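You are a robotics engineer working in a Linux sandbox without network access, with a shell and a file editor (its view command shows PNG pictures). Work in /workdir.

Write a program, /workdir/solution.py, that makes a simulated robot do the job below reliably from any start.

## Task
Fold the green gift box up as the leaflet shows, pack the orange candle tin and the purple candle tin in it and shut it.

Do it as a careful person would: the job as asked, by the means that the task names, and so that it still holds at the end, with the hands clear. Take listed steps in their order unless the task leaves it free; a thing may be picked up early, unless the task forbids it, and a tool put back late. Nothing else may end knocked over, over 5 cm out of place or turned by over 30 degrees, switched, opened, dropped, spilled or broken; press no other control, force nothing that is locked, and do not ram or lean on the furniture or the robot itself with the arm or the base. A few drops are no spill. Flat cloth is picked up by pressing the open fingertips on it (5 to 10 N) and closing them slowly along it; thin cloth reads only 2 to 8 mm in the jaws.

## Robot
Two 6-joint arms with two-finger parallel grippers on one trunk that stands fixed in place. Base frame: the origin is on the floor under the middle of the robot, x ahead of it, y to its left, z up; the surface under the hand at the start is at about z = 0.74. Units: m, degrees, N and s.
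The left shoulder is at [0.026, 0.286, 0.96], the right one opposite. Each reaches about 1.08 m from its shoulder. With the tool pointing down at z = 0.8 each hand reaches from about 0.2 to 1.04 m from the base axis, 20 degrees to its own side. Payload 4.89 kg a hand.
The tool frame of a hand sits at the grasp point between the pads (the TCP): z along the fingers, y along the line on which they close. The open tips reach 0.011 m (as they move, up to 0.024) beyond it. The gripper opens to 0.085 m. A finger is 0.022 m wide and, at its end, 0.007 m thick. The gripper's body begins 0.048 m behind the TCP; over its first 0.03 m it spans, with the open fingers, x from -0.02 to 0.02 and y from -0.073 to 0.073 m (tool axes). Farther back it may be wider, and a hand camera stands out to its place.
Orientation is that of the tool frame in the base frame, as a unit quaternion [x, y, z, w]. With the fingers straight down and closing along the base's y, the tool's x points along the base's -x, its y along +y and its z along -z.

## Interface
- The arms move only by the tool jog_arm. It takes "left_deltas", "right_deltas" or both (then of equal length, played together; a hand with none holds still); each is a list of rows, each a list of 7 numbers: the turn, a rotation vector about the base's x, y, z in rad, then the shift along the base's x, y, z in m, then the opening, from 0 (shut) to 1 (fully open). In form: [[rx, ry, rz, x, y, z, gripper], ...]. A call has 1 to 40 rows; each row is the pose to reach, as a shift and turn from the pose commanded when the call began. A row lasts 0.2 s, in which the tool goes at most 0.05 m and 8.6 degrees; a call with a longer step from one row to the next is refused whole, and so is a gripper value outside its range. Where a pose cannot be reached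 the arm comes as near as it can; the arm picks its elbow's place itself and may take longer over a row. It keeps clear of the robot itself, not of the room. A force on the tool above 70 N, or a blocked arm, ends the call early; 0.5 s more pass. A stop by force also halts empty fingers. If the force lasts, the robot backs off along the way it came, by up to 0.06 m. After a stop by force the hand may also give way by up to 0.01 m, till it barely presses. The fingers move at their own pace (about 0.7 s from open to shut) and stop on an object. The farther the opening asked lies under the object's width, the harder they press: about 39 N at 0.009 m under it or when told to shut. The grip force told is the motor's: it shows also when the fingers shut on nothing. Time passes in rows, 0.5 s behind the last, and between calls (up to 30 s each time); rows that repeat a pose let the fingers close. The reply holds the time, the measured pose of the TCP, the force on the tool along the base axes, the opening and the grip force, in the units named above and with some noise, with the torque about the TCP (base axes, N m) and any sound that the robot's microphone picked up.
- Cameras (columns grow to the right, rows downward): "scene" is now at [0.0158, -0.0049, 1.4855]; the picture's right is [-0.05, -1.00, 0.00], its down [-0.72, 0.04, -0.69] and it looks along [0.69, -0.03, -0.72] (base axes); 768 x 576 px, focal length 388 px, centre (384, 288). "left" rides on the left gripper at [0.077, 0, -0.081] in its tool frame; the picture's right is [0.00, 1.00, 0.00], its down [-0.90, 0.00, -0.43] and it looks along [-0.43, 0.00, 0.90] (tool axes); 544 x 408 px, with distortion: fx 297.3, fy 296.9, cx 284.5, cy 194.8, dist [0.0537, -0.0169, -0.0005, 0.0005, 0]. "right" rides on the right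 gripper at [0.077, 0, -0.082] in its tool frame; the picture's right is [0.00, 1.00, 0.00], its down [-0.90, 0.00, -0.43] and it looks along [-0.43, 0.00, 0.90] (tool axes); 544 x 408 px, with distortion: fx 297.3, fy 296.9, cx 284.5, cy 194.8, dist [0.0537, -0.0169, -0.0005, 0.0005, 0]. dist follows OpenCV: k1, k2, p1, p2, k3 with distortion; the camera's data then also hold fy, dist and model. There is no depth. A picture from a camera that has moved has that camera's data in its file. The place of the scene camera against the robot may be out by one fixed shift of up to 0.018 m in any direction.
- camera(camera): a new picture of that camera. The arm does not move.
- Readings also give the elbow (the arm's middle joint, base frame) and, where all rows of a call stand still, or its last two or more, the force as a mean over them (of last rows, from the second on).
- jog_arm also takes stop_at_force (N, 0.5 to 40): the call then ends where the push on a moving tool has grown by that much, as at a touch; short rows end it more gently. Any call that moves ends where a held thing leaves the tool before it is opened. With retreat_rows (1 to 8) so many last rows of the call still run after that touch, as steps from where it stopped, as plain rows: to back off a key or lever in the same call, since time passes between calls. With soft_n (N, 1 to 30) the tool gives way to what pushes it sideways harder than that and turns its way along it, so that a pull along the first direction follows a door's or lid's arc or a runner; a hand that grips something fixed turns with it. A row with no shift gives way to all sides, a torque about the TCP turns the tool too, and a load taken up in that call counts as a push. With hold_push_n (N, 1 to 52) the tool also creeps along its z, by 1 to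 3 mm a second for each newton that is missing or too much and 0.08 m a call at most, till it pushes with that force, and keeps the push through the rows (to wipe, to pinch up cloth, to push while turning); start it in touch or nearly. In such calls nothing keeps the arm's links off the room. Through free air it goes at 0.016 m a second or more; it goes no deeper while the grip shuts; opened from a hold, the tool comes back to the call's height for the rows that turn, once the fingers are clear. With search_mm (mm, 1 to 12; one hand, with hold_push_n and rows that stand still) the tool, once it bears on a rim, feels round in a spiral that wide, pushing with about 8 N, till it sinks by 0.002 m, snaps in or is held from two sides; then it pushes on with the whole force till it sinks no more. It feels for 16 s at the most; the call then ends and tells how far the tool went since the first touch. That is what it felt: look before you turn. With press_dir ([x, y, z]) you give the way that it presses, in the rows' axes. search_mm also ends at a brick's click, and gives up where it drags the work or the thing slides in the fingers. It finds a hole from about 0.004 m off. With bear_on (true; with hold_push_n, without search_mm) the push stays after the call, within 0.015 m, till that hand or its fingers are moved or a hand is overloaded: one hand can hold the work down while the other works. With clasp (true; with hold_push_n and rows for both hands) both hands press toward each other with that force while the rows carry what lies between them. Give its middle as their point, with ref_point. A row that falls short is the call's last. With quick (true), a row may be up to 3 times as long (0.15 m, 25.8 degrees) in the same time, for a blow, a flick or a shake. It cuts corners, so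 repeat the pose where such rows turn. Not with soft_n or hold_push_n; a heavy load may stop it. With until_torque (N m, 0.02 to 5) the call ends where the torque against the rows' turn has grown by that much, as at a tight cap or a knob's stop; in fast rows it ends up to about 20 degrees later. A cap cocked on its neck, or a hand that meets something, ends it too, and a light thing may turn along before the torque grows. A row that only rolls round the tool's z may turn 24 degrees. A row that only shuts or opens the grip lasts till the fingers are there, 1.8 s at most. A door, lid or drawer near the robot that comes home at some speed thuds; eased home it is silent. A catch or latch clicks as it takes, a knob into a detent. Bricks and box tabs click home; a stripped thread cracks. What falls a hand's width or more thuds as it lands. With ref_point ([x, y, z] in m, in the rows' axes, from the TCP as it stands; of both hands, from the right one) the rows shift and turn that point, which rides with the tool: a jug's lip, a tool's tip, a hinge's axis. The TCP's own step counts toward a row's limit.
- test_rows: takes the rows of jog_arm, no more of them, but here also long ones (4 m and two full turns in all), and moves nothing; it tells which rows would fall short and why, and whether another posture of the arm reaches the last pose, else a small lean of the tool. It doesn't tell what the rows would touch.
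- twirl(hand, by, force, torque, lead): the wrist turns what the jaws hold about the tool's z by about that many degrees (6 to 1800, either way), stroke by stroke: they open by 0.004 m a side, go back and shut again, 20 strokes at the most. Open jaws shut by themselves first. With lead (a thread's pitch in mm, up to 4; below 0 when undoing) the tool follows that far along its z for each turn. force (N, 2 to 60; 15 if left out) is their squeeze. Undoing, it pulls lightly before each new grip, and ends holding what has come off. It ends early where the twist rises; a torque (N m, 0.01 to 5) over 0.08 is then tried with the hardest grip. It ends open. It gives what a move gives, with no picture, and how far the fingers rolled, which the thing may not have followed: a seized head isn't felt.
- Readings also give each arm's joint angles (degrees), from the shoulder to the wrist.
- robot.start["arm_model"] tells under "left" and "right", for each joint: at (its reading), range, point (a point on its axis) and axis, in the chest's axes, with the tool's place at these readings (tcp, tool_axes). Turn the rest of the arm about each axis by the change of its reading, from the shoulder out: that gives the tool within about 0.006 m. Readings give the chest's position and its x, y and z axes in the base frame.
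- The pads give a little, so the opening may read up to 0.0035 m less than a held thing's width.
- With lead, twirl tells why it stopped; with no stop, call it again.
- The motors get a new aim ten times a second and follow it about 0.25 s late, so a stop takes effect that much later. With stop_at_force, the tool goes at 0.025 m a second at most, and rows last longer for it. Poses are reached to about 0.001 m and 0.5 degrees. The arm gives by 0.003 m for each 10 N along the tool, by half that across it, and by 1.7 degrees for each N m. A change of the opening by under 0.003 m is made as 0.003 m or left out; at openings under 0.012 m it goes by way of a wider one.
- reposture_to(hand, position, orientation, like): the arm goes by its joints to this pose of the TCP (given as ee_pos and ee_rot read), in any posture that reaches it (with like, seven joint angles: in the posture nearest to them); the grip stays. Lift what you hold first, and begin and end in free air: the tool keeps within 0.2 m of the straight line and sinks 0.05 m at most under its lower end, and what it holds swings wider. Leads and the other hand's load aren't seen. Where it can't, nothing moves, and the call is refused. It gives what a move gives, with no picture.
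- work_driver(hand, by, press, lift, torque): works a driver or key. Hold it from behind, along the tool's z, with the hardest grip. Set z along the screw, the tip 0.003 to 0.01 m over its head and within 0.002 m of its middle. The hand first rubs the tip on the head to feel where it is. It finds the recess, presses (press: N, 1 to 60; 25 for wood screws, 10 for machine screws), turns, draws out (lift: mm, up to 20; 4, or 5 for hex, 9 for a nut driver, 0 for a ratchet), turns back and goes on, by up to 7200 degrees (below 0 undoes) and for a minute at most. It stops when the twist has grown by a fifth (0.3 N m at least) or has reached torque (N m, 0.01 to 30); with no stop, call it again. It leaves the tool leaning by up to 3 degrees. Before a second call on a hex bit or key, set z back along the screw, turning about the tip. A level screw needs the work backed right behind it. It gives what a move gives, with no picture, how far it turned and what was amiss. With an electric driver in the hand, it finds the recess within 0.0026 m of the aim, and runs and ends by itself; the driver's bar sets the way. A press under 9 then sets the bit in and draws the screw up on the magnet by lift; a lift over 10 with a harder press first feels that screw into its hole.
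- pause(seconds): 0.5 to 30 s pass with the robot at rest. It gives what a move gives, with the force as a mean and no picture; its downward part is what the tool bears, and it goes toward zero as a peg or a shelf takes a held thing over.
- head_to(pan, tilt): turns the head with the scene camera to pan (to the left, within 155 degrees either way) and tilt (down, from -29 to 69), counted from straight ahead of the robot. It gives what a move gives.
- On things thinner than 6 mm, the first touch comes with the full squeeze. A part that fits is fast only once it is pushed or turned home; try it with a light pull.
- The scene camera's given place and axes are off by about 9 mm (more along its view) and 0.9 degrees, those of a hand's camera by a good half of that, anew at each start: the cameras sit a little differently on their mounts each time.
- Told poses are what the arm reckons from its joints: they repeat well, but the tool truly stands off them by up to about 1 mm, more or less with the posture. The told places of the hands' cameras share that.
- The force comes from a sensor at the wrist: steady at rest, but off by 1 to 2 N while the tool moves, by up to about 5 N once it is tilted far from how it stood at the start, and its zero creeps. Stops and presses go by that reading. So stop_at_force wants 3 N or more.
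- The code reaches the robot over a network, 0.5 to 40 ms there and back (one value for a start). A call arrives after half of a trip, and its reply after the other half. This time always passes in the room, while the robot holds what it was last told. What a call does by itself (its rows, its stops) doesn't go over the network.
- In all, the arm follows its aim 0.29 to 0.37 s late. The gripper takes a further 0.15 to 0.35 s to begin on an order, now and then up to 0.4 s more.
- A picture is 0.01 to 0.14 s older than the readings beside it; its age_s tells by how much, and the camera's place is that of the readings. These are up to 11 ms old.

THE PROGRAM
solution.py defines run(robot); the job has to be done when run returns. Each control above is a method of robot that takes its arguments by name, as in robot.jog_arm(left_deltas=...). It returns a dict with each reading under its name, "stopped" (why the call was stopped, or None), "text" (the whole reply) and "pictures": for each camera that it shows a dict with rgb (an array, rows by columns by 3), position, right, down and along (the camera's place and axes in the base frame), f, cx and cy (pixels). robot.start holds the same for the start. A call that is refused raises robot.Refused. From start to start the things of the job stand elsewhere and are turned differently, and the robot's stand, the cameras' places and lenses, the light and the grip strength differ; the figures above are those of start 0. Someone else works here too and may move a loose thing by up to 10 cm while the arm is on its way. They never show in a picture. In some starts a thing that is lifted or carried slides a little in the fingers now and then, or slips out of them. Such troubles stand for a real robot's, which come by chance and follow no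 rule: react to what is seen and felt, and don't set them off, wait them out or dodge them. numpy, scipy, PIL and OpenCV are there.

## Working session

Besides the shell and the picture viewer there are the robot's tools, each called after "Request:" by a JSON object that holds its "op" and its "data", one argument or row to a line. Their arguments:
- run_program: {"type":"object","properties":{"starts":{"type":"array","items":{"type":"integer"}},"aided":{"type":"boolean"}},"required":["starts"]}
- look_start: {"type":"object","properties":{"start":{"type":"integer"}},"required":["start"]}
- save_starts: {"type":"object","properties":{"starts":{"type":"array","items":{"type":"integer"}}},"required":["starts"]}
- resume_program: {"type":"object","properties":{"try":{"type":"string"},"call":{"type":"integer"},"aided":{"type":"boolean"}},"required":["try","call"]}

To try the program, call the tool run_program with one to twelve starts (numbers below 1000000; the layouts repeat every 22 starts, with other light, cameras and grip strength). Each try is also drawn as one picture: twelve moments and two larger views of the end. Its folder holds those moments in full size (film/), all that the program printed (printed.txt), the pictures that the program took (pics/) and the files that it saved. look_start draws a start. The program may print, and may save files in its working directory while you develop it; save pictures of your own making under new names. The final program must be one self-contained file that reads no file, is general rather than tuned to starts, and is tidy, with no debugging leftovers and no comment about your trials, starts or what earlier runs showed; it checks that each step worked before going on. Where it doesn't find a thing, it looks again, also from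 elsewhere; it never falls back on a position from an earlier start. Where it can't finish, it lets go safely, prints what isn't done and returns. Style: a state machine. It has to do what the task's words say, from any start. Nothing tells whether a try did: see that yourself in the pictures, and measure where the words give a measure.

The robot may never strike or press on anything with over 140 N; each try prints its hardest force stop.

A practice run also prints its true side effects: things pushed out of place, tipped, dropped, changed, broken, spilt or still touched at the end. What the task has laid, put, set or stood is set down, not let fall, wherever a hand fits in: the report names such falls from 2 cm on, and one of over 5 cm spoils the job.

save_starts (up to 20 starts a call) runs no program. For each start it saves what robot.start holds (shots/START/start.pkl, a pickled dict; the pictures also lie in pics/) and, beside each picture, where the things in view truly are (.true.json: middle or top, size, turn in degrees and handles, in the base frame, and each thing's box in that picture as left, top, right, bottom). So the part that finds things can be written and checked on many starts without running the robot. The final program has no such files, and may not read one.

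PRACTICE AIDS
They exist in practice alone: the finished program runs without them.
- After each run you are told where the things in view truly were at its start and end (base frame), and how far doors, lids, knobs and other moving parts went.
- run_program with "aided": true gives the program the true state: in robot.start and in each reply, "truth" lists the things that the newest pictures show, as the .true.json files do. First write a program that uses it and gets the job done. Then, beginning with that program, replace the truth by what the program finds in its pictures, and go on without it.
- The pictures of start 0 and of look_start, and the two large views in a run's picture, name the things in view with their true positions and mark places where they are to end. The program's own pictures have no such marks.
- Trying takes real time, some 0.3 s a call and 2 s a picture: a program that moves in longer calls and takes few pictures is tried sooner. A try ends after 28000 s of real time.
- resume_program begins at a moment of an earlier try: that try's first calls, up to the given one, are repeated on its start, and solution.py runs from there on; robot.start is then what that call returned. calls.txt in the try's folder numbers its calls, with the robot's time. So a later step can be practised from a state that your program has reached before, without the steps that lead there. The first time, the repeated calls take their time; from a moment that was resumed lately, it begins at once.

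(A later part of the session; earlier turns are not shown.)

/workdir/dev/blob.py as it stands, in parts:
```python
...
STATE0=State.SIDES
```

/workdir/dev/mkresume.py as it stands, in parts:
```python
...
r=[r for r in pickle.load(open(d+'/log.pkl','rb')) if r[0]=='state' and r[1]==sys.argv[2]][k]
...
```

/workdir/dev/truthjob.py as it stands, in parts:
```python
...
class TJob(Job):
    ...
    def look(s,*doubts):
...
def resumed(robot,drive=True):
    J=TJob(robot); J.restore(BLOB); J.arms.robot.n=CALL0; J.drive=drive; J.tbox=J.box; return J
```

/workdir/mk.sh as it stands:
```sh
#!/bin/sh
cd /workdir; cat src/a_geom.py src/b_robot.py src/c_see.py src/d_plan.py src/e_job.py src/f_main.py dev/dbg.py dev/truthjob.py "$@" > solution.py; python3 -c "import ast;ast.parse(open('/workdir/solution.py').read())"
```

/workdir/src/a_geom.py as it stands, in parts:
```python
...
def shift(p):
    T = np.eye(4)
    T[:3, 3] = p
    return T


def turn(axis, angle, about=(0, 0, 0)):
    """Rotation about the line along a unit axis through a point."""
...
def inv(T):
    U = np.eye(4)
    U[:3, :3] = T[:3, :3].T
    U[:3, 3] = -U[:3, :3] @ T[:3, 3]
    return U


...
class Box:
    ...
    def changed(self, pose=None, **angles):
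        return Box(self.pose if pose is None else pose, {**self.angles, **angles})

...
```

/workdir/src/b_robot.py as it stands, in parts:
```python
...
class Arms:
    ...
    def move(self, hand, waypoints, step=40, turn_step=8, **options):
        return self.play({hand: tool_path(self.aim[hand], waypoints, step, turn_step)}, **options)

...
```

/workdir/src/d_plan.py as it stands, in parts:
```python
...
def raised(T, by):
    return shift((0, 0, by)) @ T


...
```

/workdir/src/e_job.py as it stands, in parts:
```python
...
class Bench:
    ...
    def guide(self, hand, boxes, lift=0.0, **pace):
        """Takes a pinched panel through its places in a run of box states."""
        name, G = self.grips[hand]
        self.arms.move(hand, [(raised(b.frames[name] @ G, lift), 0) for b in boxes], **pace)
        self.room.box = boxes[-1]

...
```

```bash
cd /workdir; cat src/e_job.py
```

```text
# ------------------------------------------------------------------ handling card and tins

HAND_OF = {1: 'right', -1: 'left'}
TIN_WIDTH = 2 * TIN_RADIUS


def wall_grip(u, lean=0.0, depth=40.0):
    """Pinch on the front wall at u, with the hand leaning toward +u by `lean`."""
    return tip_pose((u, -54 - depth, 0), -vec(sin(lean), -cos(lean), 0), X)


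def back_grip(s, u, v, lean):
    """Pinch from the lid's end of the blank, with the hand leaning toward side s."""
    return tip_pose((s * u, v, 0), -vec(s * sin(lean), cos(lean), 0), X)


def ear_grip(wall, s, lean, along=27.0, up=32.0):
    return back_grip(s, 85 + along, 54 + up, lean) if wall == 'back' else wall_grip(s * (85 + along), s * lean, up)


def tin_grip(lean, yaw):
    """Grip on a tin that stands at the origin; at yaw 0 the hand leans toward -y, with its camera that way."""
    tilt = turn(Z, yaw) @ turn(X, lean)
    return tip_pose((0, 0, 10), -tilt[:3, 2], -tilt[:3, 1], TIN_WIDTH)


def tin_balls(tins, lift=0.0):
    return np.array([(x + 17 * cos(a), y + 17 * sin(a), TABLE + lift + 11, 12)
                     for x, y in tins for a in range(0, 360, 45)]).reshape(-1, 4)


def jaws(a, b, side):
    """(pose, opening) that puts the ends of the two pads at a and b; the camera is toward `side`."""
    width = np.linalg.norm(a - b)
    z = cross(side, a - b)
    return tip_pose((a + b) / 2, z * -np.sign(z[2]), side, width), width


def both_ways(G):
    return [G, flipped(G)]


def rest_angle(folded):
    """Where a crease that was held for a while springs back to."""
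    return 0.64 * folded - 5


def steps(a, b, by=7.0):
    return np.linspace(a, b, int(np.ceil(abs(b - a) / by)) + 1)[1:]


def held(box, name, G):
    """(tool pose, box) with the grip G on a panel."""
    return box.frames[name] @ G, box


def carried(box, pose, n=6):
    return [box.changed(blend(box.pose, pose, k / n)) for k in range(n + 1)]


def yaw_of(pose):
    return azimuth(pose[:3, 0])


class Bench:
    """The two hands at the table: looking, and the ways of holding the card and the tins."""

    def __init__(self, robot):
        self.arms = Arms(robot)
        self.room = Room(self.arms)
        self.eyes = Eyes(self.arms)
        self.table = None
        self.grips = {}
        self.tins = {}

    @property
    def box(self):
        return self.room.box

    def angle(self, hinge):
        return self.box.angles[hinge]

    def place(self, inside, y, yaw):
        """Pose of the box with its middle so far inside the table's edge."""
        edge = self.room.edge
        return shift((*apply(edge, (inside, y, 0))[:2], TABLE + HALF)) @ turn(Z, yaw_of(edge) + yaw)

    def stands_at(self, pose):
        """Whether the box is near enough to a pose; the way across the table's edge matters most."""
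        off = (self.box.pose[:3, 3] - pose[:3, 3]) @ self.room.edge[:3, :3]
        return abs(off[0]) < 10 and abs(off[1]) < 30 and abs(wrap(yaw_of(self.box.pose) - yaw_of(pose))) < 7

    def look(self, *doubts):
        """Finds the box and the loose tins anew; `doubts` are creases that may lie far from where they should."""
        views = [self.eyes.view(camera) for camera in CAMERAS]
        self.room.box = locate(self.box, views, doubts)
        for colour in self.tins:
            self.spot_tin(colour, views)
        return views

    def spot_tin(self, colour, views):
        place, share = max((find_tin(view, colour) for view in views), key=lambda seen: seen[1])
        if share > 0.7:
            self.set_tin(colour, place)
        return share > 0.7

    def set_tin(self, colour, place):
        self.tins[colour] = place
        self.avoid_tins()

    def avoid_tins(self, but=None):
        self.room.things = tin_balls([place for colour, place in self.tins.items() if colour != but])

    def retire(self, hand):
        if hand in self.grips:
            self.unpinch(hand)
        self.room.travel(hand, self.room.rest_pose(hand), OPEN)

    def stand_back(self, *doubts):
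        for hand in sorted(HANDS, key=lambda h: h in self.grips):
            self.retire(hand)
        return self.look(*doubts)

    def approach(self, hand, aim, width):
        """Takes a hand to the pose aim(box), and follows the box if it has been moved meanwhile."""
        for _ in range(3):
            T = aim(self.box)
            self.room.travel(hand, T, width)
            if not self.grips:
                self.look()
            if np.linalg.norm(aim(self.box)[:3, 3] - T[:3, 3]) < 8:
                return
        raise Trouble('the box does not stay where it is')

    def pinch(self, hand, name, G, opening=45, run_up=55, **ahead):
        """Pinches a panel; `ahead` gives creases as the closing fingers are to lift them."""
        def target(box):
            return box.changed(**ahead).frames[name] @ G
        self.approach(hand, lambda box: backed(target(box), run_up), opening)
        T = target(self.box)
        self.arms.move(hand, [(backed(T, run_up), opening), (T, opening)], step=15)
        self.grips[hand] = (name, G)
        self.arms.grip(hand, 0)
        self.note('pinch', hand)
        if not 1.2 < self.arms.width(hand) < 6:
            raise Trouble(f'the {hand} hand missed the card')
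        self.arms.loads[hand] = 1.0
        self.room.box = self.box.changed(**ahead)

    def unpinch(self, hand, opening=38, back=58):
        self.arms.loads.pop(hand, None)
        del self.grips[hand]
        self.arms.grip(hand, opening)
        self.arms.move(hand, [(backed(self.arms.aim[hand][0], back), opening)], step=20)

    def guide(self, hand, boxes, lift=0.0, **pace):
        """Takes a pinched panel through its places in a run of box states."""
        name, G = self.grips[hand]
        self.arms.move(hand, [(raised(b.frames[name] @ G, lift), 0) for b in boxes], **pace)
        self.room.box = boxes[-1]

    def carry(self, hand, pose, front):
        box = self.box.changed(front=front)
        self.guide(hand, [self.box, box, box.changed(pose)], lift=1, step=18, turn_step=6)
        self.note('carried', hand)

    def crease(self, hand, hinge, most, lift=0.0):
        """Bends a crease past its place, lets the card set, and eases it back to just above its rest."""
        box = self.box
        self.guide(hand, [box.changed(**{hinge: a}) for a in steps(box.angles[hinge], most)], lift)
        self.arms.pause(12)
        self.note('crease', hand)
        self.guide(hand, [box.changed(**{hinge: a}) for a in steps(most, rest_angle(most) + 4)], lift)

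    def hold_front(self, s, pose):
        """The hand of side s takes the front wall, and brings the box to a pose."""
        hand = HAND_OF[s]
        if hand not in self.grips:
            way = carried(self.box, pose)
            G = best_of([G for lean in (30, 15) for G in both_ways(wall_grip(s * 40, s * lean, 36))], lambda G: s * G[0, 0] * 5 + min(
                5, self.room.score(hand, [held(b, 'front', G) for b in way], skip=('front',))), -10, 'holding the front wall')
            self.pinch(hand, 'front', G)
        if not self.stands_at(pose):
            self.carry(hand, pose, 86)
        self.guide(hand, [self.box], lift=-1)

    def hold_lid(self, s):
        """The hand of side s takes the lid by its corner."""
        hand, box = HAND_OF[s], self.box
        G = best_of(both_ways(back_grip(s, 52, 192, 45)), lambda G: s * G[0, 0] + self.room.score(
            hand, [held(box.changed(back=a), 'lid', G) for a in (box.angles['back'], 92)],
            skip=('lid', 'tuck', 'wing' + SIDE[s])), what='holding the lid')
        self.pinch(hand, 'lid', G, 60, 70)

    def hold_tuck(self, s):
        hand = HAND_OF[s]
        G = best_of(both_ways(back_grip(s, 42, 256, 40)), lambda G: s * G[0, 0] + self.room.score(
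            hand, [held(self.box, 'tuck', G)], skip=('tuck',)), what='holding the tuck')
        self.pinch(hand, 'tuck', G, 60, 60)

    def fold_flap(self, hand, name, grips, most):
        """Creases an ear, a wing or the tuck as far as there is room for."""
        box, other = self.box, self.room.balls(OTHER[hand])

        def score(option):
            G, far = option
            way = [held(box.changed(**{name: a}), name, G) for a in (*np.linspace(box.angles[name], far - 12, 4), far)]
            return min(self.room.score(hand, way, skip=(name,), other=other), 3) + (far - most) / 5
        G, far = best_of([(G, most - less) for grip in grips for G in both_ways(grip) for less in range(0, 25, 6)],
                         score, -5, 'folding the ' + name)
        self.pinch(hand, name, G)
        self.crease(hand, name, far)
        self.unpinch(hand)

    def steady(self, s):
        """The hand of side s bears down on the outer edge of its side wall."""
        hand = HAND_OF[s]
        G = tip_pose((s * 94, -20, 66.5), -vec(s * sin(20), 0, cos(20)), s * X, 40)
        self.approach(hand, lambda box: raised(box.pose @ G, 25), 40)
        self.arms.move(hand, [(raised(self.box.pose @ G, up), 40) for up in (20, 2)], step=10)
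        self.arms.play({hand: [self.arms.aim[hand]] * 6}, hold_push_n=20, bear_on=True, press_dir=[0, 0, -1])
        self.note('steady', hand)

    def lift_off(self, hand, by=30):
        T, width = self.arms.aim[hand]
        self.arms.move(hand, [(raised(T, by), width)], step=15)

    def grip_margin(self, hand, colour, place, G):
        """Room for a hand that comes down on a tin at a place."""
        self.avoid_tins(but=colour)
        T = shift((*place, TABLE)) @ G
        tips = apply(T, [(0, -50, 10), (0, 50, 10)])
        margin = min(self.room.score(hand, [(raised(T, up), self.box) for up in (0, 60)], OPEN), self.table.room(tips).min() + 3)
        self.avoid_tins()
        return margin

    def take_tin(self, hand, colour, G):
        """Comes over a tin, finds it with the hand's camera, and grips it."""
        arms = self.arms
        for _ in range(3):
            expected = self.tins[colour]
            self.room.travel(hand, shift((*expected, TABLE + 60)) @ G, OPEN)
            if not (self.spot_tin(colour, [self.eyes.view(hand)]) or self.spot_tin(colour, [self.eyes.view(c) for c in CAMERAS])):
                raise Trouble(f'the {colour} tin is not where it was')
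            if np.linalg.norm(self.tins[colour] - expected) < 8:
                break
        T = shift((*self.tins[colour], TABLE)) @ G
        self.avoid_tins(but=colour)
        arms.move(hand, [(raised(T, 50), OPEN), (raised(T, 15), OPEN)], step=20)
        if arms.move(hand, [(T, OPEN)], step=5, stop_at_force=12):
            raise Trouble(f'the {hand} hand met something by the {colour} tin')
        arms.grip(hand, TIN_WIDTH - 6)
        self.note('tin', hand)
        if abs(arms.width(hand) - TIN_WIDTH) > 3.5:
            raise Trouble(f'the {hand} hand missed the {colour} tin')
        arms.loads[hand] = TIN_WIDTH - 4.5

    def set_down(self, hand, T, opening):
        """Lowers the held tin till it stands, and opens the hand."""
        arms, width = self.arms, self.arms.aim[hand][1]
        arms.move(hand, [(raised(T, 12), width)], step=20)
        arms.move(hand, [(raised(T, -3), width)], step=3, stop_at_force=4)
        self.note('set', hand)
        del arms.loads[hand]
        arms.grip(hand, opening)
```

```bash
cd /workdir; cat src/f_main.py
```

```text
# ------------------------------------------------------------------ the job

class State(Enum):
    SURVEY = 'finding the blank and the tins'
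    PLACE = "sliding the blank to the table's edge"
    FRONT = 'folding the front wall'
    BACK = 'folding the back wall'
    EARS = 'folding the ears in'
    SIDES = 'rolling the side walls over the ears'
    PACK = 'packing the tins'
    WINGS = "folding the lid's wings"
    TUCK = 'folding the tuck flap'
    SHUT = 'shutting the lid'
    DONE = 'nothing'


LEAST = {'front': 70, 'back': 62, 'ear': 56, 'wing': 72, 'tuck': 40}
PRESS_SPOTS = (((0, 0), X, 103), ((0, 0), Y, 103), ((122, 4), X, 64), ((-122, 4), X, 64))


def side_wall(s):
    return [name + SIDE[s] for name in ('outer', 'top', 'inner')]


class Job(Bench):
    """The state machine. Each state does what is left of its step, checks it, and names the next state."""

    def __init__(self, robot):
        super().__init__(robot)
        self.refused = robot.Refused
        self.locked = set()
        self.packed = []

    def run(self, state=State.SURVEY):
        handlers = {State.SURVEY: self.survey, State.PLACE: self.place_blank, State.FRONT: self.fold_front,
                    State.BACK: self.fold_back, State.EARS: self.fold_ears, State.SIDES: self.fold_sides,
                    State.PACK: self.pack, State.WINGS: self.fold_wings, State.TUCK: self.fold_tuck,
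                    State.SHUT: self.shut}
        tries = Counter()
        while state is not State.DONE:
            tries[state] += 1
            self.note(state.name)
            state = handlers[state]()

    # Where the box stands for the front wall, for the back wall, and for all that follows.

    @property
    def front_pose(self):
        return self.place(62, 0, -90)

    @property
    def back_pose(self):
        return self.place(50, -70, 0)

    @property
    def work_pose(self):
        return self.place(np.clip(665 - self.room.edge[0, 3], 75, 120), 0, -90)

    def survey(self):
        arms, eyes, room = self.arms, self.eyes, self.room
        arms.turn_head(0, 46)
        for hand in HANDS:
            room.travel(hand, frame((430, 480 * OUTWARD[hand], TABLE + 320), -Z, -X), OPEN)
        scene = eyes.view('scene')
        room.box = find_blank(scene)
        if room.box is None:
            raise Trouble('the blank is not in view')
        middle, views = card_points(room.box).mean(0), []
        for hand in HANDS:
            eye = vec(min(middle[0] - 60, 680), middle[1] + 60 * OUTWARD[hand], TABLE + 400)
            for roll in (-135, -45, 45, 120):
                room.travel(hand, watch_pose(eye, middle, roll * OUTWARD[hand]), OPEN)
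                views.append(eyes.view(hand))
            self.retire(hand)
            views.append(eyes.view(hand))
        room.box, found = eyes.calibrate(find_blank(views[0]) or room.box, views + [scene])
        self.note_survey(views + [scene], found)
        if found < 0.8:
            raise Trouble('the pictures of the blank do not agree')
        room.edge = find_edge(scene)
        if room.edge is None:
            raise Trouble("the table's edge is not in view")
        for colour in TIN_HUES:
            if not self.spot_tin(colour, [scene]):
                raise Trouble(f'the {colour} tin is not in view')
        self.table = TableMap(scene, room.edge, room.box, self.tins.values())
        return State.PLACE

    def place_blank(self):
        """Clears the tins out of the blank's way and slides it till its front wall overhangs the table."""
        for _ in range(6):
            stroke = None if self.stands_at(self.front_pose) else self.plan_stroke(self.front_pose)
            self.clear_tins(stroke[2] if stroke else [])
            if stroke is None:
                return State.FRONT
            self.slide(*stroke)
        raise Trouble('the blank does not follow the hand')

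    def plan_stroke(self, goal):
        """A hand, its place on the blank and the blank's way. The pressed panel only turns along on a wide arc."""
        start, edge = self.box.pose, self.room.edge
        turning = wrap(yaw_of(goal) - yaw_of(start))
        outline = np.vstack([outline_points(name)[0][::3] for name in PANELS])
        options = []
        for part, bulge in [(1, b) for b in (0, -40, 40, 80)] + [(p, b) for p in (0.6, 0.3) for b in (0, -80, 80, 160)]:
            way = [shift(start[:3, 3] + t * (goal[:3, 3] - start[:3, 3]) + 4 * t * (1 - t) * bulge * edge[:3, 0])
                   @ turn(Z, yaw_of(start) + t * turning) for t in np.linspace(0, part, 9)]
            free = [self.table.room(apply(B, outline)).min() for B in way]
            for spot, side, size in PRESS_SPOTS:
                path = np.array([apply(B, (*spot, 0)) for B in way])
                radius = np.linalg.norm(np.diff(path, axis=0), axis=1).min() / (np.radians(abs(turning)) * part / 8 + 1e-6)
                margin = min(10, min(free) - min(25, free[0]) + 10, apply(inv(edge), path)[:, 0].min() - 50, radius - 1.2 * size)
                for G in both_ways(tip_pose((*spot, HALF), -Z, side, 80)) if margin > -30 else ():
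                    for hand in HANDS:
                        score = min(margin, self.room.score(hand, [(raised(B @ G, 20), None) for B in way[::2]], 80) - 5)
                        options.append((2 * score + 25 * part - abs(bulge) / 40, hand, G, way))
            if options and max(o[0] for o in options) > 35:
                break
        return best_of(options, lambda o: o[0], -10, 'sliding the blank')[1:]

    def slide(self, hand, G, way):
        arms = self.arms
        self.approach(hand, lambda box: raised(box.pose @ G, 60), 80)
        if np.linalg.norm(self.box.pose[:3, 3] - way[0][:3, 3]) < 12:
            T = self.box.pose @ G
            arms.move(hand, [(raised(T, 10), 80)], step=25)
            arms.move(hand, [(raised(T, -5), 80)], step=3, stop_at_force=5)
            arms.play({hand: [arms.aim[hand]] * 4}, hold_push_n=22, bear_on=True)
            sunk = arms.aim[hand][0][2, 3] - T[2, 3]
            arms.move(hand, [(raised(B @ G, sunk), 80) for B in way[1:] + way[-1:]], step=10, turn_step=4, hold_push_n=22)
            self.room.box = self.box.changed(arms.pose(hand) @ inv(raised(G, arms.pose(hand)[2, 3] - T[2, 3])))
            self.note('slid', hand)
            self.lift_off(hand, 40)
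        self.stand_back()

    def clear_tins(self, way):
        """Parks each tin that stands where the blank or a hand will pass, or too far off to be packed."""
        flat = Box(self.front_pose)
        boxes = [flat.changed(B) for B in way] + carried(flat, self.back_pose) + carried(flat.changed(self.place(80, -70, 0)), self.work_pose)
        swept = np.vstack([card_points(b)[::2] for b in boxes] + [apply(self.work_pose, [(u, 0, 0) for u in range(-320, 321, 20)])])
        for colour in sorted(self.tins, key=lambda c: abs(self.tins[c][1])):
            place = self.tins[colour]
            if cdist([place], swept[:, :2]).min() < TIN_RADIUS + 25 or self.packing_grip(colour, place, 4)[0] < 5:
                self.park(colour, swept)

    def packing_grip(self, colour, place, lean):
        """Margin, hand and grip for taking a tin with the lean that it is packed with."""
        hand = 'left' if place[1] > 0 else 'right'
        options = [(min(self.grip_margin(hand, colour, place, tin_grip(lean, yaw_of(self.work_pose) + more)), 12) - abs(more) / 30, more)
                   for more in (0, -30, 30, -60, 60)]
        margin, more = max(options)
        return margin, hand, tin_grip(lean, yaw_of(self.work_pose) + more)

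    def park(self, colour, swept):
        """Moves a tin to the nearest free place from which it can be packed."""
        arms, start = self.arms, self.tins[colour]
        others = [place for c, place in self.tins.items() if c != colour]
        spots = np.array([apply(self.room.edge, (x, y, 0))[:2] for x in range(70, 340, 15) for y in range(-480, 481, 15)])
        free = np.minimum(self.table.room(spots) - 60, cdist(spots, swept[:, :2]).min(1) - TIN_RADIUS - 40)
        if others:
            free = np.minimum(free, cdist(spots, others).min(1) - 120)
        cost = np.linalg.norm(spots - start, axis=1) - 30 * np.minimum(free, 0)
        goal = next((p for p in spots[np.argsort(cost)[:120]] if self.packing_grip(colour, p, 4)[0] > 8), None)
        if goal is None:
            raise Trouble(f'no free place for the {colour} tin')
        options = [(hand, G, lean) for hand in HANDS for lean in (10, 25, 40) for yaw in range(-150, -29, 30)
                   for G in both_ways(tin_grip(lean, yaw))]
        hand, G, _ = best_of(options, lambda o: min(12, *(self.grip_margin(o[0], colour, p, o[1]) for p in (start, goal))) - o[2] / 15,
                             -3, f'moving the {colour} tin')
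        self.take_tin(hand, colour, G)
        on_way = tin_balls(np.linspace(self.tins[colour], goal, 12), 15)
        lift = 15 if self.box.clearance(on_way) > 6 and (not others or gap(on_way, tin_balls(others)) > 25) else 100
        T, width = arms.aim[hand]
        down = shift((*goal, TABLE)) @ G
        arms.move(hand, [(raised(T, lift), width), (raised(down, lift), width)], step=20)
        self.set_down(hand, down, OPEN)
        self.lift_off(hand, 60)
        self.set_tin(colour, goal)
        self.retire(hand)

    def fold_front(self):
        """The right hand takes the overhanging front wall and creases it against the table."""
        if self.angle('front') < 35 and not self.stands_at(self.front_pose):
            return State.PLACE
        hand, begin = 'right', max(25, self.angle('front'))
        way = carried(self.box.changed(front=begin), self.front_pose, 2)
        way += [way[-1].changed(front=a) for a in (100, 120, 142)] + carried(way[-1].changed(front=86), self.back_pose, 3)
        G = best_of([G for lean in (15, 25) for G in both_ways(wall_grip(30, lean, 42))],
                    lambda G: self.room.score(hand, [(held(b, 'front', G)[0], None) for b in way]), what='folding the front wall')
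        self.pinch(hand, 'front', G, 70, 70, front=begin)
        if not self.stands_at(self.front_pose):
            self.carry(hand, self.front_pose, 72)
        self.crease(hand, 'front', 142, lift=1)
        return State.BACK

    def fold_back(self):
        """With the box turned so that its left back ear overhangs, the left hand creases the back wall by that ear."""
        hand, name = 'left', 'backearL'
        if not self.stands_at(self.back_pose):
            self.hold_front(1, self.back_pose)
            self.stand_back('front')
        if self.angle('front') < LEAST['front']:
            return State.FRONT
        box, begin = self.box, max(25, self.angle('back'))
        G = best_of(both_ways(ear_grip('back', -1, 45, 21, 30)), lambda G: min(
            posture_margin(*arm_posture(hand, held(box.changed(back=a), name, G)[0])[::2]) for a in (25, 60, 100, 132)),
            what='folding the back wall')
        self.pinch(hand, name, G, 70, 70, back=begin)
        box = self.box.changed(back=max(45, begin))
        self.guide(hand, [box, box.changed(shift(30 * self.room.edge[:3, 0]) @ box.pose)], lift=1, step=8)
        self.crease(hand, 'back', 132, lift=1)
        self.stand_back('back')
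        return State.EARS if self.angle('back') > LEAST['back'] else State.BACK

    def fold_ears(self):
        """On each side in turn one hand creases the ears, while the other holds the front wall."""
        for s in (-1, 1):
            ears = {wall: wall + 'ear' + SIDE[s] for wall in ('back', 'front')}
            todo = [wall for wall, name in ears.items() if self.angle(name) < LEAST['ear']]
            if todo:
                self.hold_front(-s, self.work_pose)
                for wall in todo:
                    self.look()
                    leans = (30, 35, 42) if wall == 'back' else (15, 25)
                    self.fold_flap(HAND_OF[s], ears[wall], [ear_grip(wall, s, lean) for lean in leans], 124)
                self.stand_back(*ears.values())
                if min(self.angle(name) for name in ears.values()) < LEAST['ear']:
                    return State.EARS
        return State.SIDES

    def fold_sides(self):
        for s in (1, -1):
            if s not in self.locked:
                self.hold_lid(-s)
                self.roll_side(s)
                self.stand_back(*side_wall(s))
                if s not in self.locked:
                    return State.SIDES
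        return State.PACK

    def roll_side(self, s):
        """Raises a side wall and rolls its inner half down over the ears, while the other hand holds the lid."""
        arms, hand, holder = self.arms, HAND_OF[s], HAND_OF[-s]
        box = self.box.changed(back=91, lid=0)
        B = box.pose

        def at(p):
            return vec(s * p[0], 0, p[1])

        def nose(r, a, elevation):
            p = vec(88.3, 0) + r * vec(cos(a), sin(a)) + HALF * vec(sin(a), -cos(a)) + 7 * vec(sin(elevation), -cos(elevation))
            return B @ tip_pose(at(p), -at((cos(elevation), sin(elevation))), -Y), 0

        def astride(outer, inner):
            T, width = jaws(at(outer), at(inner), -Y)
            return B @ T, width

        def on_inner(fold, d):
            top = min(90, 0.72 * fold)
            return (vec(88.3, 67) + 6.8 * vec(-sin(top), cos(top)) + d * vec(-sin(fold), cos(fold))
                    + HALF * vec(cos(fold), sin(fold)))

        self.guide(holder, [box, box.changed(B @ turn(Y, -s * 10, (-s * 88.3, 0, 0)))], step=10, turn_step=4)
        under = nose(118, 8, 40)
        self.room.travel(hand, shift(45 * s * B[:3, 0]) @ under[0], 0)
        arms.move(hand, [under, nose(118, 17, 40)], step=12)
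        self.guide(holder, [box], lift=-1.5, step=10, turn_step=4)
        arms.move(hand, [nose(*p) for p in ((115, 30, 36), (105, 50, 30), (80, 70, 30), (60, 85, 30), (50, 90, 30))], step=10)
        outer = vec(90, 45)
        way = [astride(outer, outer + w * vec(-sin(30), cos(30))) for w in (20, 45, 71)]
        way += [astride((90, z), on_inner(fold, 45)) for fold, z in ((67, 45), (90, 45), (112, 42))]
        way += [astride((90, on_inner(fold, 43)[1]), on_inner(fold, 43)) for fold in (135, 150)]
        arms.move(hand, [row for row in way for _ in range(3)], step=8, turn_step=6)
        del arms.loads[holder]
        arms.grip(holder, 35)
        clicks = arms.clicks
        arms.move(hand, [astride((90, 27), (90 - w, 27)) for w in (25, 20, 16, 12, 9) for _ in range(4)])
        arms.grip(hand, 3)
        self.note('rolled', hand)
        self.room.box = box.changed(**dict.fromkeys(side_wall(s) + ['frontear' + SIDE[s], 'backear' + SIDE[s]], 90))
        arms.grip(hand, 24)
        over = B @ tip_pose(at((84.5, 80)), -Z, -Y)
        arms.move(hand, [(raised(over, 8), 24)], step=20)
        arms.grip(hand, 0)
        arms.move(hand, [(raised(over, -26), 0)], step=3, stop_at_force=22)
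        self.note('pressed', hand)
        arms.move(hand, [(raised(over, 20), 0)])
        if arms.clicks > clicks:
            self.locked.add(s)

    def pack(self):
        """The first tin is set down in the middle and pushed aside, which leaves room for the second."""
        for colour in sorted(self.tins, key=lambda c: -self.tins[c][1]):
            first = not self.packed
            margin, hand, G = self.packing_grip(colour, self.tins[colour], 15 if first else 4)
            if margin < 0:
                self.park(colour, card_points(self.box))
                return State.PACK
            s = -OUTWARD[hand] if first else -self.packed[0]
            inside = shift((s * 13, 9, HALF)) @ tin_grip(15, 0) if first else shift((s * 16, -8, HALF)) @ tin_grip(4, 27 * s)
            self.take_tin(hand, colour, G)
            self.lift_off(hand, 110)
            self.approach(hand, lambda box: raised(box.pose @ inside, 110), self.arms.aim[hand][1])
            self.set_down(hand, self.box.pose @ inside, 60)
            self.lift_off(hand, 85)
            del self.tins[colour]
            self.packed.append(s)
            if first:
                self.push_aside(hand, s)
            self.stand_back()
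        return State.WINGS

    def push_aside(self, hand, s):
        arms, tilt = self.arms, tin_grip(15, 0)
        self.retire(hand)
        self.steady(-s)
        push = [self.box.pose @ tip_pose((s * u, 9, z), tilt[:3, 2], tilt[:3, 0])
                for u, z in ((-28, 90), (-28, 9), (6, 9), (-3, 12), (-3, 90))]
        self.room.travel(hand, push[0], 0)
        arms.move(hand, [(T, 0) for T in push[1:]], step=10)
        self.lift_off(OTHER[hand])

    def fold_wings(self):
        for s in (-1, 1):
            name = 'wing' + SIDE[s]
            if self.angle(name) < LEAST['wing']:
                self.hold_tuck(-s)
                self.fold_flap(HAND_OF[s], name, [back_grip(s, 113, 182, lean) for lean in (50, 55)], 142)
                self.stand_back(name)
                if self.angle(name) < LEAST['wing']:
                    return State.WINGS
        return State.TUCK

    def fold_tuck(self):
        if self.angle('tuck') < LEAST['tuck']:
            self.steady(-1)
            self.fold_flap('right', 'tuck', [back_grip(1, 15, 252, lean) for lean in (0, 15)], 110)
            self.lift_off('left')
            self.stand_back('tuck')
        return State.SHUT if self.angle('tuck') > LEAST['tuck'] else State.TUCK

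    def shut(self):
        """Takes the lid's front edge between the fingers, squeezes the tuck in and lowers it into the box."""
        arms, hand = self.arms, 'right'
        self.steady(-1)
        box = self.box
        B, tuck, upright = box.pose, box.angles['tuck'], 90 - box.angles['back']

        def points(lid, tuck, back=33):
            F = box.changed(np.eye(4), lid=lid + upright, tuck=tuck).frames
            return apply(F['lid'], (0, 225.5 - back, -HALF)), apply(F['tuck'], (0, 225.5 + 33, -HALF))

        def pushing(lid, tilt, width=84, back=33):
            a = points(lid, tuck, back)[0]
            return B @ jaws(a, a - width * vec(0, cos(tilt), sin(tilt)), X)[0], width

        def squeezing(lid, tuck):
            T, width = jaws(*points(lid, tuck), X)
            return B @ T, width
        start = pushing(box.angles['lid'] - upright - 8, -10, 84, 15)
        self.room.travel(hand, raised(start[0], 60), 84)
        arms.move(hand, [start], step=20)
        self.note('behind', hand)
        arms.move(hand, [pushing(lid, tilt, 84, back) for lid, tilt, back in (
            (0, -10, 15), (12, -12, 15), (24, -15, 15), (35, -20, 16), (46, -24, 20), (46, -24, 33))], step=10)
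        self.note('pushed', hand)
        for lid, t in ((46, tuck), (46, 70), (46, 85), (46, 97), (47, 108), (50, 118), (56, 120), (64, 116)):
            arms.move(hand, [squeezing(lid, t)] * 3, step=8, turn_step=5)
            self.note(f'{lid},{t}', hand)
        arms.move(hand, [pushing(66, 20, 50), pushing(68, 5, 55)], step=4, turn_step=3)
        self.note('open', hand)
        arms.move(hand, [pushing(lid, t, 55) for lid, t in ((78, -10), (86, -18))], step=6, turn_step=4)
        self.note('down', hand)
        arms.move(hand, [pushing(99, -18, 55)], step=3, stop_at_force=8)
        self.note('home', hand)
        arms.pause(15)
        self.note('held', hand)
        self.room.box = box.changed(lid=90 + upright, tuck=90, wingL=90, wingR=90)
        arms.move(hand, [(raised(arms.aim[hand][0], 30), 55)], step=3)
        self.lift_off('left')
        self.stand_back('lid')
        return State.DONE
```

```bash
cd /workdir; cat dev/dbg.py dev/truthjob.py dev/r_res.py dev/r_truth.py dev/mkresume.py dev/fake.py dev/mont.py; ls runs | tail -20; cat runs/052_start10/printed.txt | cut -c1-220 | head -120
```

```text
# ---- development helpers
import pickle
np.set_printoptions(precision=1, suppress=True, linewidth=200)
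TN={'front wall':'front','back wall':'back','lid':'lid','tuck flap':'tuck'}
for _s,_n in(('R','right'),('L','left')):
    for _a,_b in(('front ear','frontear'),('back ear','backear'),('lid wing','wing'),('outer wall','outer'),('wall top','top'),('inner wall','inner')): TN[_n+' '+_a]=_b+_s
def true_box(truth,old=None):
    ang=dict(old.angles) if old else {}; P=[];Q=[]; pose=old.pose if old else None; seen=[]
    for t in truth or []:
        n=t['name'][15:]
        if t['name']=='green gift box':
            pose=shift((*(1000*np.array(t['centre'][:2])),740+HALF))@turn(Z,t['yaw']); P+=[(0,0)]*2;Q+=[t['centre'][:2]]*2; tilt=(t['tilt'],t['centre'][2])
        if n in TN and t['name'].startswith('green'):
            ang[TN[n]]=t['now']; seen.append((TN[n],t))
    b=Box(pose,ang); F=Box(np.eye(4),ang).frames
    for n,t in seen:
        if n in('front','back','outerL','outerR'): P.append(PANELS[n].hinge[:2]); Q.append(t['pivot'][:2])
    if len(P)>=5:
        P=np.array(P,float);Q=1000*np.array(Q);p=P-P.mean(0);q=Q-Q.mean(0)
        y=azimuth(((p*q).sum(),(p[:,0]*q[:,1]-p[:,1]*q[:,0]).sum())); y0=azimuth(pose[:3,0]); y=y0+np.clip(wrap(y-y0),-.5,.5)
        R=turn(Z,y); b.pose=shift((*(Q.mean(0)-R[:2,:2]@P.mean(0)),740+HALF))@R
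    b.seen=[n for n,_ in seen]
    return b
ONLY=()
def tstr(truth):
    s=' '.join('%s%.0f'%(TN[t['name'][15:]].replace('backear','be').replace('frontear','fe').replace('inner','in').replace('outer','out'),t['now']) for t in sorted(truth or [],key=lambda t:t['name']) if t['name'][15:] in TN and t['name'].startswith('green') and abs(t['now'])>0.9 and (not ONLY or TN[t['name'][15:]] in ONLY))
    return s+' '+' '.join('@%d,%d,%d y%d t%d'%(*np.round(1000*np.array(t['centre'])),t['yaw'],t['tilt']) for t in truth or [] if t['name']=='green gift box')
def rep(A,tag,hands='',B=None):
    s=tag
    for h in HANDS:
        if h[0] in hands:
            T=A.pose(h); f=A.force(h); p=T[:3,3]+T[:3,2]*reach(A.width(h))
            if B is not None: p=apply(inv(B),p); f=f@B[:3,:3]
            s+=' %s%s F%s w%.0f'%(h[0],np.round(p).astype(int),np.round(f).astype(int),A.width(h))
    print(s,'|',tstr(A.reply.get('truth')),(A.reply.get('stopped') or '')[:22])
def tip(p,z,x,w=0):
    z=unit(z); return frame(np.array(p,float)-z*reach(w),z,x)
def why(room,hand,T,width,box=None,skip=(),other=None,tips=False):
    q,_,spare=arm_posture(hand,T); balls=body_balls(hand,T,width)
    if not tips: balls=balls[balls[:,3]>6.6]
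    s='post %.0f q=%s table %.0f'%(posture_margin(q,spare),np.round(q).astype(int),(balls[:,2]-TABLE-balls[:,3]).min())
    if box is not None:
        d={n:box.clearance(balls,[m for m in PANELS if m!=n]) for n in PANELS if n not in skip}
        s+=' '+' '.join('%s %.0f'%(n,v) for n,v in d.items() if v<12)
    if other is not None: s+=' other %.0f'%gap(balls,other)
    return s
class Spy:
    def __init__(s,r): s.r=r; s.start=r.start; s.Refused=r.Refused; s.verbose=False; s.n=0
    def __getattr__(s,n):
        f=getattr(s.r,n)
        def g(**k):
            s.n+=1; r=f(**k); h=[l for l in r.get('text','').split('\n') if l.startswith('heard')]
            if h: print('   >>',s.n,r['time_s'],*h,tstr(r.get('truth')))
            if r.get('stopped') and 'as much as was asked' not in r['stopped']: print('   !!',s.n,r['time_s'],r['stopped'][:110])
            for l in r.get('text','').split('\n'):
                if ':' not in l[:24] or l.startswith(('note','short','fell')): print('   ??',s.n,l[:260])
            if s.verbose: print('     .',s.n,n,*[h[0]+str(np.round(1000*np.array(r[h+'_ee_pos'])).astype(int))+str(np.round(r[h+'_wrist_force']).astype(int)) for h in HANDS if h+'_deltas' in k],tstr(r.get('truth')))
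            return r
        return g
class DEyes(Eyes):
    truth=[]
    def view(s,camera):
        v=super().view(camera); v.call=s.arms.robot.n; v.truth=s.arms.reply.get('truth') or []; return v
def pack_views(views): return [(v.camera,v.call,v.blockers.astype(np.float32)) for v in views]
def merged(views):
    out={}
    for v in views:
        for t in v.truth: out[(t['name'],str(np.round(t['centre'],2)) if t['name']=='candle tin' else 0)]=t
    return list(out.values())
class TJob(Job):
    drive=True
    def __init__(s,robot):
        super().__init__(Spy(robot)); s.eyes=DEyes(s.arms); s.log=[]; s.tbox=None
        if robot.start.get('truth'): s.tbox=true_box(robot.start['truth'])
    def save(s,*rec):
        s.log.append(rec); pickle.dump(s.log,open('log.pkl','wb'))
    def note_survey(s,views,found):
        e=''
        if s.tbox: s.tbox=true_box(merged(views),s.tbox); e=(s.box.pose[:2,3]-s.tbox.pose[:2,3],'%.1f'%wrap(yaw_of(s.box.pose)-yaw_of(s.tbox.pose)))
        print('survey found %.2f'%found,e,s.eyes.mounts); s.save('survey',pack_views(views),s.box.pose,dict(s.eyes.mounts),merged(views))
    def look(s,*doubts):
        views=[s.eyes.view(c) for c in CAMERAS]; tr=merged(views); guess=s.box
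        if tr: s.tbox=true_box(tr,guess)
        s.save('look',pack_views(views),(guess.pose,guess.angles),doubts,tr,list(s.grips))
        if s.drive: s.room.box=s.tbox; print(s.arms.robot.n,'look |',tstr(tr))
        else:
            s.room.box=b=locate(guess,views,doubts)
            if tr: print(s.arms.robot.n,'look err',b.pose[:2,3]-s.tbox.pose[:2,3],'%.1f'%wrap(yaw_of(b.pose)-yaw_of(s.tbox.pose)),*['%s%+.0f'%(h,b.angles[h]-s.tbox.angles[h]) for h in s.tbox.seen if abs(b.angles[h]-s.tbox.angles[h])>2.5],'|',tstr(tr))
            else: print(s.arms.robot.n,'look',b.pose[:2,3],'%.1f'%yaw_of(b.pose),*['%s%.0f'%(h,a) for h,a in b.angles.items() if abs(a)>2.5])
        for c in s.tins: s.spot_tin(c,views)
        return views
    def spot_tin(s,c,views):
        r=super().spot_tin(c,views); tt=[1000*np.array(t['centre'][:2]) for t in merged(views) if t['name']=='candle tin']
        if len(views)==1: print('   tin',c,views[0].camera,r,s.tins.get(c),min((s.tins[c]-t for t in tt),key=np.linalg.norm) if r and tt else '')
        return r
    def note(s,tag,*hands):
        if tag.isupper(): print('==',tag,'after call',s.arms.robot.n,'t',s.arms.reply['time_s']); s.save('state',tag,s.arms.robot.n,{k:v for k,v in s.__dict__.items() if k in('tins','locked','packed','grips')} and pickle.dumps((s.tins,s.locked,s.packed,s.grips,s.box and (s.box.pose,s.box.angles),s.room.edge,s.eyes.mounts,s.table and s.table.distances,s.arms.aim,s.arms.loads)))
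        else: rep(s.arms,'%d %s'%(s.arms.robot.n,tag),''.join(h[0] for h in hands),s.box.pose)
    def restore(s,blob):
        s.tins,s.locked,s.packed,s.grips,b,s.room.edge,m,d,s.arms.aim,s.arms.loads=pickle.loads(blob); s.room.box=Box(*b); s.eyes.mounts.update(m)
        s.table=TableMap.__new__(TableMap); s.table.distances=d; s.avoid_tins()
def resumed(robot,drive=True):
    J=TJob(robot); J.restore(BLOB); J.arms.robot.n=CALL0; J.drive=drive; J.tbox=J.box; return J
def run(robot):
    J=resumed(robot); J.arms.robot.verbose=True
    try: J.run(STATE0)
    except Trouble: print(J.arms.reply['text']); raise
def run(robot):
    TJob(robot).run()
"""mkresume.py RUN STATE [k]: writes dev/blob.py with the job's memory at the k-th entry to that state"""
import sys,pickle,zlib,base64,glob
d=glob.glob(f'/workdir/runs/{sys.argv[1]}_*')[0]; k=int(sys.argv[3]) if len(sys.argv)>3 else 0
r=[r for r in pickle.load(open(d+'/log.pkl','rb')) if r[0]=='state' and r[1]==sys.argv[2]][k]
open('/workdir/dev/blob.py','w').write(f"import zlib,base64\nBLOB=zlib.decompress(base64.b64decode({base64.b64encode(zlib.compress(r[3]))!r}))\nCALL0={r[2]}\nSTATE0=State.{r[1]}\n")
print(d,r[1],'call',r[2])
"""kinematic stand-in for the robot: catches coding and planning errors offline"""
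import sys,pickle,json,time,numpy as np,importlib.util,io,contextlib
from scipy.spatial.transform import Rotation
spec=importlib.util.spec_from_file_location('sol','/workdir/solution.py'); S=importlib.util.module_from_spec(spec); spec.loader.exec_module(S)
class Fake:
    Refused=KeyError
    def __init__(s,i):
        s.start=pickle.load(open(f'/workdir/shots/{i}/start.pkl','rb')); s.start['truth']=json.load(open(f'/workdir/shots/{i}/pics/000_scene.true.json'))['things']; s.r=dict(s.start); s.r['truth']=[]; s.r['text']='heard: click'; s.n=0; s.rows=0; s.worst=(99,0)
    def jog_arm(s,**k):
        s.n+=1; s.r=dict(s.r)
        for h in('left','right'):
            if h+'_deltas' in k:
                D=np.array(k[h+'_deltas']); s.rows+=len(D); D0=np.vstack([np.zeros(7),D])
                assert len(D)<=40 and np.linalg.norm(np.diff(D0[:,3:6],axis=0),axis=1).max()<=0.05,'step'
                Q=Rotation.from_rotvec(D0[:,:3]); assert np.degrees((Q[1:]*Q[:-1].inv()).magnitude()).max()<=8.6,'turn'
                p0,R0=np.array(s.r[h+'_ee_pos']),Rotation.from_quat(s.r[h+'_ee_rot'])
                for d in D[::-3]:
                    T=S.shift(1000*(p0+d[3:6])); T[:3,:3]=(Rotation.from_rotvec(d[:3])*R0).as_matrix(); m=S.posture_margin(*S.arm_posture(h,T)[::2])
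                    if m<s.worst[0]: s.worst=(round(m),h,s.tag)
                d=D[-1]; s.r[h+'_ee_pos']=list(p0+d[3:6]); s.r[h+'_ee_rot']=list((Rotation.from_rotvec(d[:3])*R0).as_quat()); w=d[6]*0.085; s.r[h+'_grip_width']=0.054 if abs(w-0.049)<1e-5 else max(0.003,w)
        return s.r
    def pause(s,seconds): return s.r
    def head_to(s,**k): return s.r
class FJob(S.Job):
    looks=0
    def note(s,tag,*h):
        s.arms.robot.tag=tag
        if tag in('tin','slid'): s.events.append(tag+h[0][0])
    def look(s,*d): s.looks+=1
    def spot_tin(s,c,v): return True
    def survey(s):
        S.Eyes.view=lambda *a:None; s.events=[]
        tr=s.arms.robot.start['truth']; s.room.box=S.true_box(tr)
        v=S.View('scene',s.arms.robot.start['pictures']['scene'],np.zeros((0,4)),s.eyes.mounts)
        S.fit_box(S.Box(s.box.pose),[v],dict.fromkeys(S.HINGES,.1),S.vec(.1,.1,.1,.05,.05,.3),{'scene':S.vec(15,15,15,1,1,1)},(24,16,10,6,4,3))
        s.room.edge=S.find_edge(v); s.events.append('edge %.0f %.1f'%(s.room.edge[0,3],S.yaw_of(s.room.edge)))
        tins=sorted([1000*np.array(t['centre'][:2]) for t in tr if t['name']=='candle tin'],key=lambda p:-p[1])
        for c,p in zip(S.TIN_HUES,tins): s.set_tin(c,p)
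        s.table=S.TableMap(v,s.room.edge,s.box,tins)
        if CLEAN:
            free=np.ones_like(s.table.distances,np.uint8); free[s.table.XS>s.room.edge[0,3]+460]=0; free[:,(s.table.YS<-470)|(s.table.YS>max(400,tins[0][1]+60))]=0
            s.table.distances=5*S.cv2.distanceTransform(free,S.cv2.DIST_L2,5)
        for h in S.HANDS: s.retire(h)
        return S.State.PLACE
    def set_tin(s,c,p):
        if c in s.tins: s.events.append('%s->%s'%(s.tins[c].astype(int),p.astype(int)))
        super().set_tin(c,p)
CLEAN=True
if __name__=='__main__':
    for i in sys.argv[1:]:
        t=time.time(); f=Fake(int(i)); J=FJob(f)
        try: J.run(); print(i,'ok',f.n,f.rows,J.looks,round(time.time()-t,1),f.worst,*J.events)
        except S.Trouble as e:
            import traceback; print(i,'TROUBLE',e,[x.name for x in traceback.extract_tb(e.__traceback__)][2:],*J.events)
import sys
from PIL import Image, ImageDraw
out=sys.argv[1]; cols=int(sys.argv[2]); sc=float(sys.argv[3]); fs=sys.argv[4:]
ims=[Image.open(f).convert('RGB') for f in fs]
ims=[m.resize((int(m.width*sc),int(m.height*sc)),Image.LANCZOS) for m in ims]
w=max(m.width for m in ims); h=max(m.height for m in ims)
W=Image.new('RGB',(w*cols,h*((len(ims)+cols-1)//cols)))
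for i,m in enumerate(ims):
    ImageDraw.Draw(m).text((4,4),fs[i].split('/')[-1],fill=(255,255,0)); W.paste(m,((i%cols)*w,(i//cols)*h))
W.save(out)
034_start10
035_start10
036_start10
037_start10
038_start10
039_start10
040_start10
041_start10
042_start10
043_start10
044_start10
045_start10
046_start10
047_start10
048_start10
049_start2
050_start10
051_start10
052_start10
053_start10
== SURVEY after call 0 t 0.0
survey found 0.99 (array([0.3, 0.4]), '-0.3') {'scene': array([-2.2, -6.8, -8. ,  0.7, -0.2, -0.1]), 'left': array([-5.9,  1.6, -1.1,  0.4,  0.2,  0.2]), 'right': array([-1.6, -0.3,  1.7, -0.1,  0.3,  0.4])}
   tin orange scene True [919.5 156.6] [-1.5 -1.4]
   tin purple scene True [ 763.8 -327.7] [-1.2  1.3]
== PLACE after call 24 t 45.0
   tin orange left True [920.6 158.3] [-0.4  0.3]
29 tin l[-190  176    9] F[0 0 1] w55 |  @750,-37,741 y-88 t0 
32 set l[-270  160    9] F[0 0 1] w55 |  @750,-37,741 y-88 t0 stopped in row 5 (left
39 look |  @750,-37,741 y-88 t0
43 slid l[0 0 0] F[ 3  8 22] w82 |  @664,-8,741 y-90 t0 
   !! 44 82.3 stopped in row 3 (left hand): the held thing left the tool; the commanded pose is now the measured one
51 look |  @659,-7,742 y-90 t0
55 look |  @659,-7,742 y-90 t0
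59 slid l[0 0 0] F[ 3  8 21] w83 |  @649,-3,741 y-90 t0 
   !! 60 106.4 stopped in row 3 (left hand): the held thing left the tool; the commanded pose is now the measured one
67 look |  @644,-2,742 y-90 t0
== FRONT after call 67 t 115.3
71 look |  @644,-2,742 y-90 t0
73 pinch r[ 30 -92  19] F[-3  0  0] w4 | front18 @658,-1,742 y-90 t1 
75 crease r[ 31 -19  33] F[ 2  3 13] w3 | front142 feL-12 feR-12 @636,-1,741 y-90 t0 
== BACK after call 76 t 144.5
77 carried r[ 29 -55  53] F[-4  3 21] w4 | front82 feL-1 feR-1 @623,-63,742 y-1 t0 
85 look | front84 feL-1 feR-1 @622,-66,741 y-1 t0
90 look | front84 feL-1 @622,-66,741 y-1 t0
92 pinch l[-102   87   22] F[-1 -2  1] w4 | back14 front84 beL4 feL-1 @632,-79,751 y0 t7 
95 crease l[-102   40   33] F[-1  1  1] w3 | back129 front84 beL3 feL-1 wingL-1 outL-2 lid2 @659,-63,753 y-8 t7 
104 look | front83 feL-1 wingL-1 @674,-46,741 y8 t0
== EARS after call 104 t 198.3
109 look | back72 front83 feL-1 feR-1 @674,-46,741 y8 t0
111 pinch r[ 37 -60  39] F[0 0 1] w3 | back71 front84 beL-1 feL-1 feR-1 @676,-45,742 y5 t0 
112 carried r[ 41 -59  41] F[-1  0  0] w3 | back67 front86 beL-1 feL-1 feR-1 @664,-7,742 y-93 t1 
116 look | back67 front87 beL-1 feL-1 feR-1 @664,-7,742 y-93 t0
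119 pinch l[-112   67   30] F[ 2 -1  2] w3 | back66 front87 beL-2 feL-1 wingL-1 feR-1 @664,-7,742 y-93 t0 
121 crease l[-73  44  40] F[ 1 -2  4] w3 | back66 front86 beL117 feL-1 wingL-1 feR-1 @664,-7,741 y-92 t0 
127 look | back66 front86 beL69 feL-1 wingL-1 feR-1 @664,-8,742 y-93 t0
130 pinch l[-112  -57   32] F[1 0 0] w3 | back66 front86 beL69 feL-1 wingL-1 feR-1 @664,-8,741 y-93 t0 
132 crease l[-70 -34  34] F[0 0 1] w3 | back66 front86 beL69 feL124 wingL-1 feR-1 @664,-8,742 y-93 t0 
143 look | beL69 feL73 wingL-1 feR-1 @664,-8,741 y-93 t0
147 look | back66 front85 beL69 feL73 wingL-1 feR-1 @664,-8,741 y-93 t0
149 pinch l[-40 -57  36] F[1 0 0] w3 | back66 front85 beL69 feL73 wingL-1 feR-1 @664,-8,742 y-93 t0 
153 look | back66 front85 beL69 feL73 wingL-1 feR-1 @664,-8,742 y-93 t0
156 pinch r[111  67  29] F[-1 -2  2] w3 | back66 front85 beL69 feL73 feR-1 @664,-7,742 y-93 t0 
158 crease r[70 47 39] F[0 0 1] w3 | back65 front85 beL69 feL73 beR124 feR-1 @664,-8,742 y-93 t0 
164 look | back66 front85 beL69 feL73 beR73 feR-1 @664,-8,742 y-93 t0
167 pinch r[112 -57  32] F[-1 -1  0] w3 | back66 front85 beL69 feL73 beR73 feR-1 @664,-7,742 y-93 t0 
169 crease r[ 70 -34  34] F[-1  1 -1] w3 | back65 front85 beL69 feL73 beR73 feR124 @664,-8,742 y-92 t0 
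179 look | beL69 feL73 wingL-1 beR73 feR73 @664,-8,741 y-93 t0
== SIDES after call 179 t 353.1
183 look | back65 front85 beL69 feL73 wingL-1 beR73 @664,-8,741 y-93 t0
185 pinch l[-52 111 126] F[ 3 -1  2] w3 | back65 front85 beL69 feL73 beR73 @664,-8,742 y-93 t0 
Traceback (most recent call last):
  File "solution.py", line 1600, in run
    TJob(robot).run()
    ~~~~~~~~~~~~~~~^^
  File "solution.py", line 1159, in run
    state = handlers[state]()
  File "solution.py", line 1351, in fold_sides
    self.roll_side(s)
    ~~~~~~~~~~~~~~^^^
  File "solution.py", line 1389, in roll_side
    arms.move(hand, [row for row in way for _ in range(3)], step=8, turn_step=6)
    ~~~~~~~~~^^^^^^^^^^^^^^^^^^^^^^^^^^^^^^^^^^^^^^^^^^^^^^^^^^^^^^^^^^^^^^^^^^^
  File "solution.py", line 369, in move
    return self.play({hand: tool_path(self.aim[hand], waypoints, step, turn_step)}, **options)
           ~~~~~~~~~^^^^^^^^^^^^^^^^^^^^^^^^^^^^^^^^^^^^^^^^^^^^^^^^^^^^^^^^^^^^^^^^^^^^^^^^^^
  File "solution.py", line 348, in play
    raise Trouble(stopped or 'a hand did not get where it was sent')
<run_path>.Trouble: a hand did not get where it was sent
```

View /workdir/start0/pics/000_scene.png

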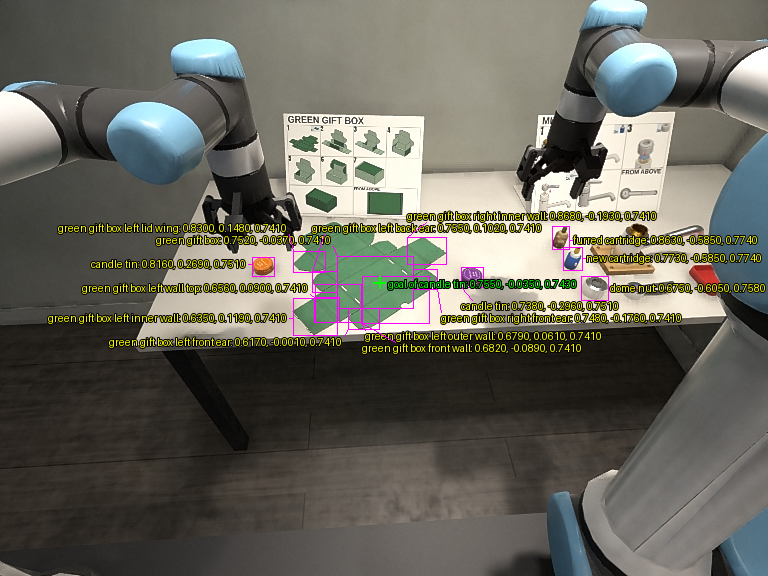

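```bash
cd /workdir; python3 - <<'E'
import re
p='src/f_main.py'; s=open(p).read()
s=s.replace("""        box = self.box.changed(back=91, lid=0)
        B = box.pose
""","""        self.guide(holder, [self.box.changed(back=91, lid=0)], step=10, turn_step=4)
        self.look()
        box, upright = self.box, arms.aim[holder][0]
        B = box.pose @ shift((0, -16, 0))
""")
s=s.replace("""        self.guide(holder, [box, box.changed(B @ turn(Y, -s * 10, (-s * 88.3, 0, 0)))], step=10, turn_step=4)
""","""        arms.move(holder, [(B @ turn(Y, -s * 10, (-s * 88.3, 0, 0)) @ inv(B) @ upright, 0)], step=10, turn_step=4)
""")
s=s.replace("""        self.guide(holder, [box], lift=-1.5, step=10, turn_step=4)
""","""        arms.move(holder, [(raised(upright, -1.5), 0)], step=10, turn_step=4)
""")
open(p,'w').write(s)
p='dev/truthjob.py'; s=open(p).read()
s=s.replace("""            for l in r.get('text','').split('\\n'):
                if ':' not in l[:24] or l.startswith(('note','short','fell')): print('   ??',s.n,l[:260])
""","")
open(p,'w').write(s)
E
cat > dev/r_res.py <<'E'
def run(robot):
    J=resumed(robot)
    try: J.run(STATE0)
    except Trouble: print(J.arms.reply['text']); raise
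E
python3 dev/mkresume.py 052 SIDES; ./mk.sh dev/blob.py dev/r_res.py; python3 dev/fake.py 10
```

```text
/workdir/runs/052_start10 SIDES call 179
10 ok 223 1607 34 3.5 (-3, 'left', 'carried') edge 575 -0.2 tinl [921 158]->[901 238] slidl tinl tinr
```

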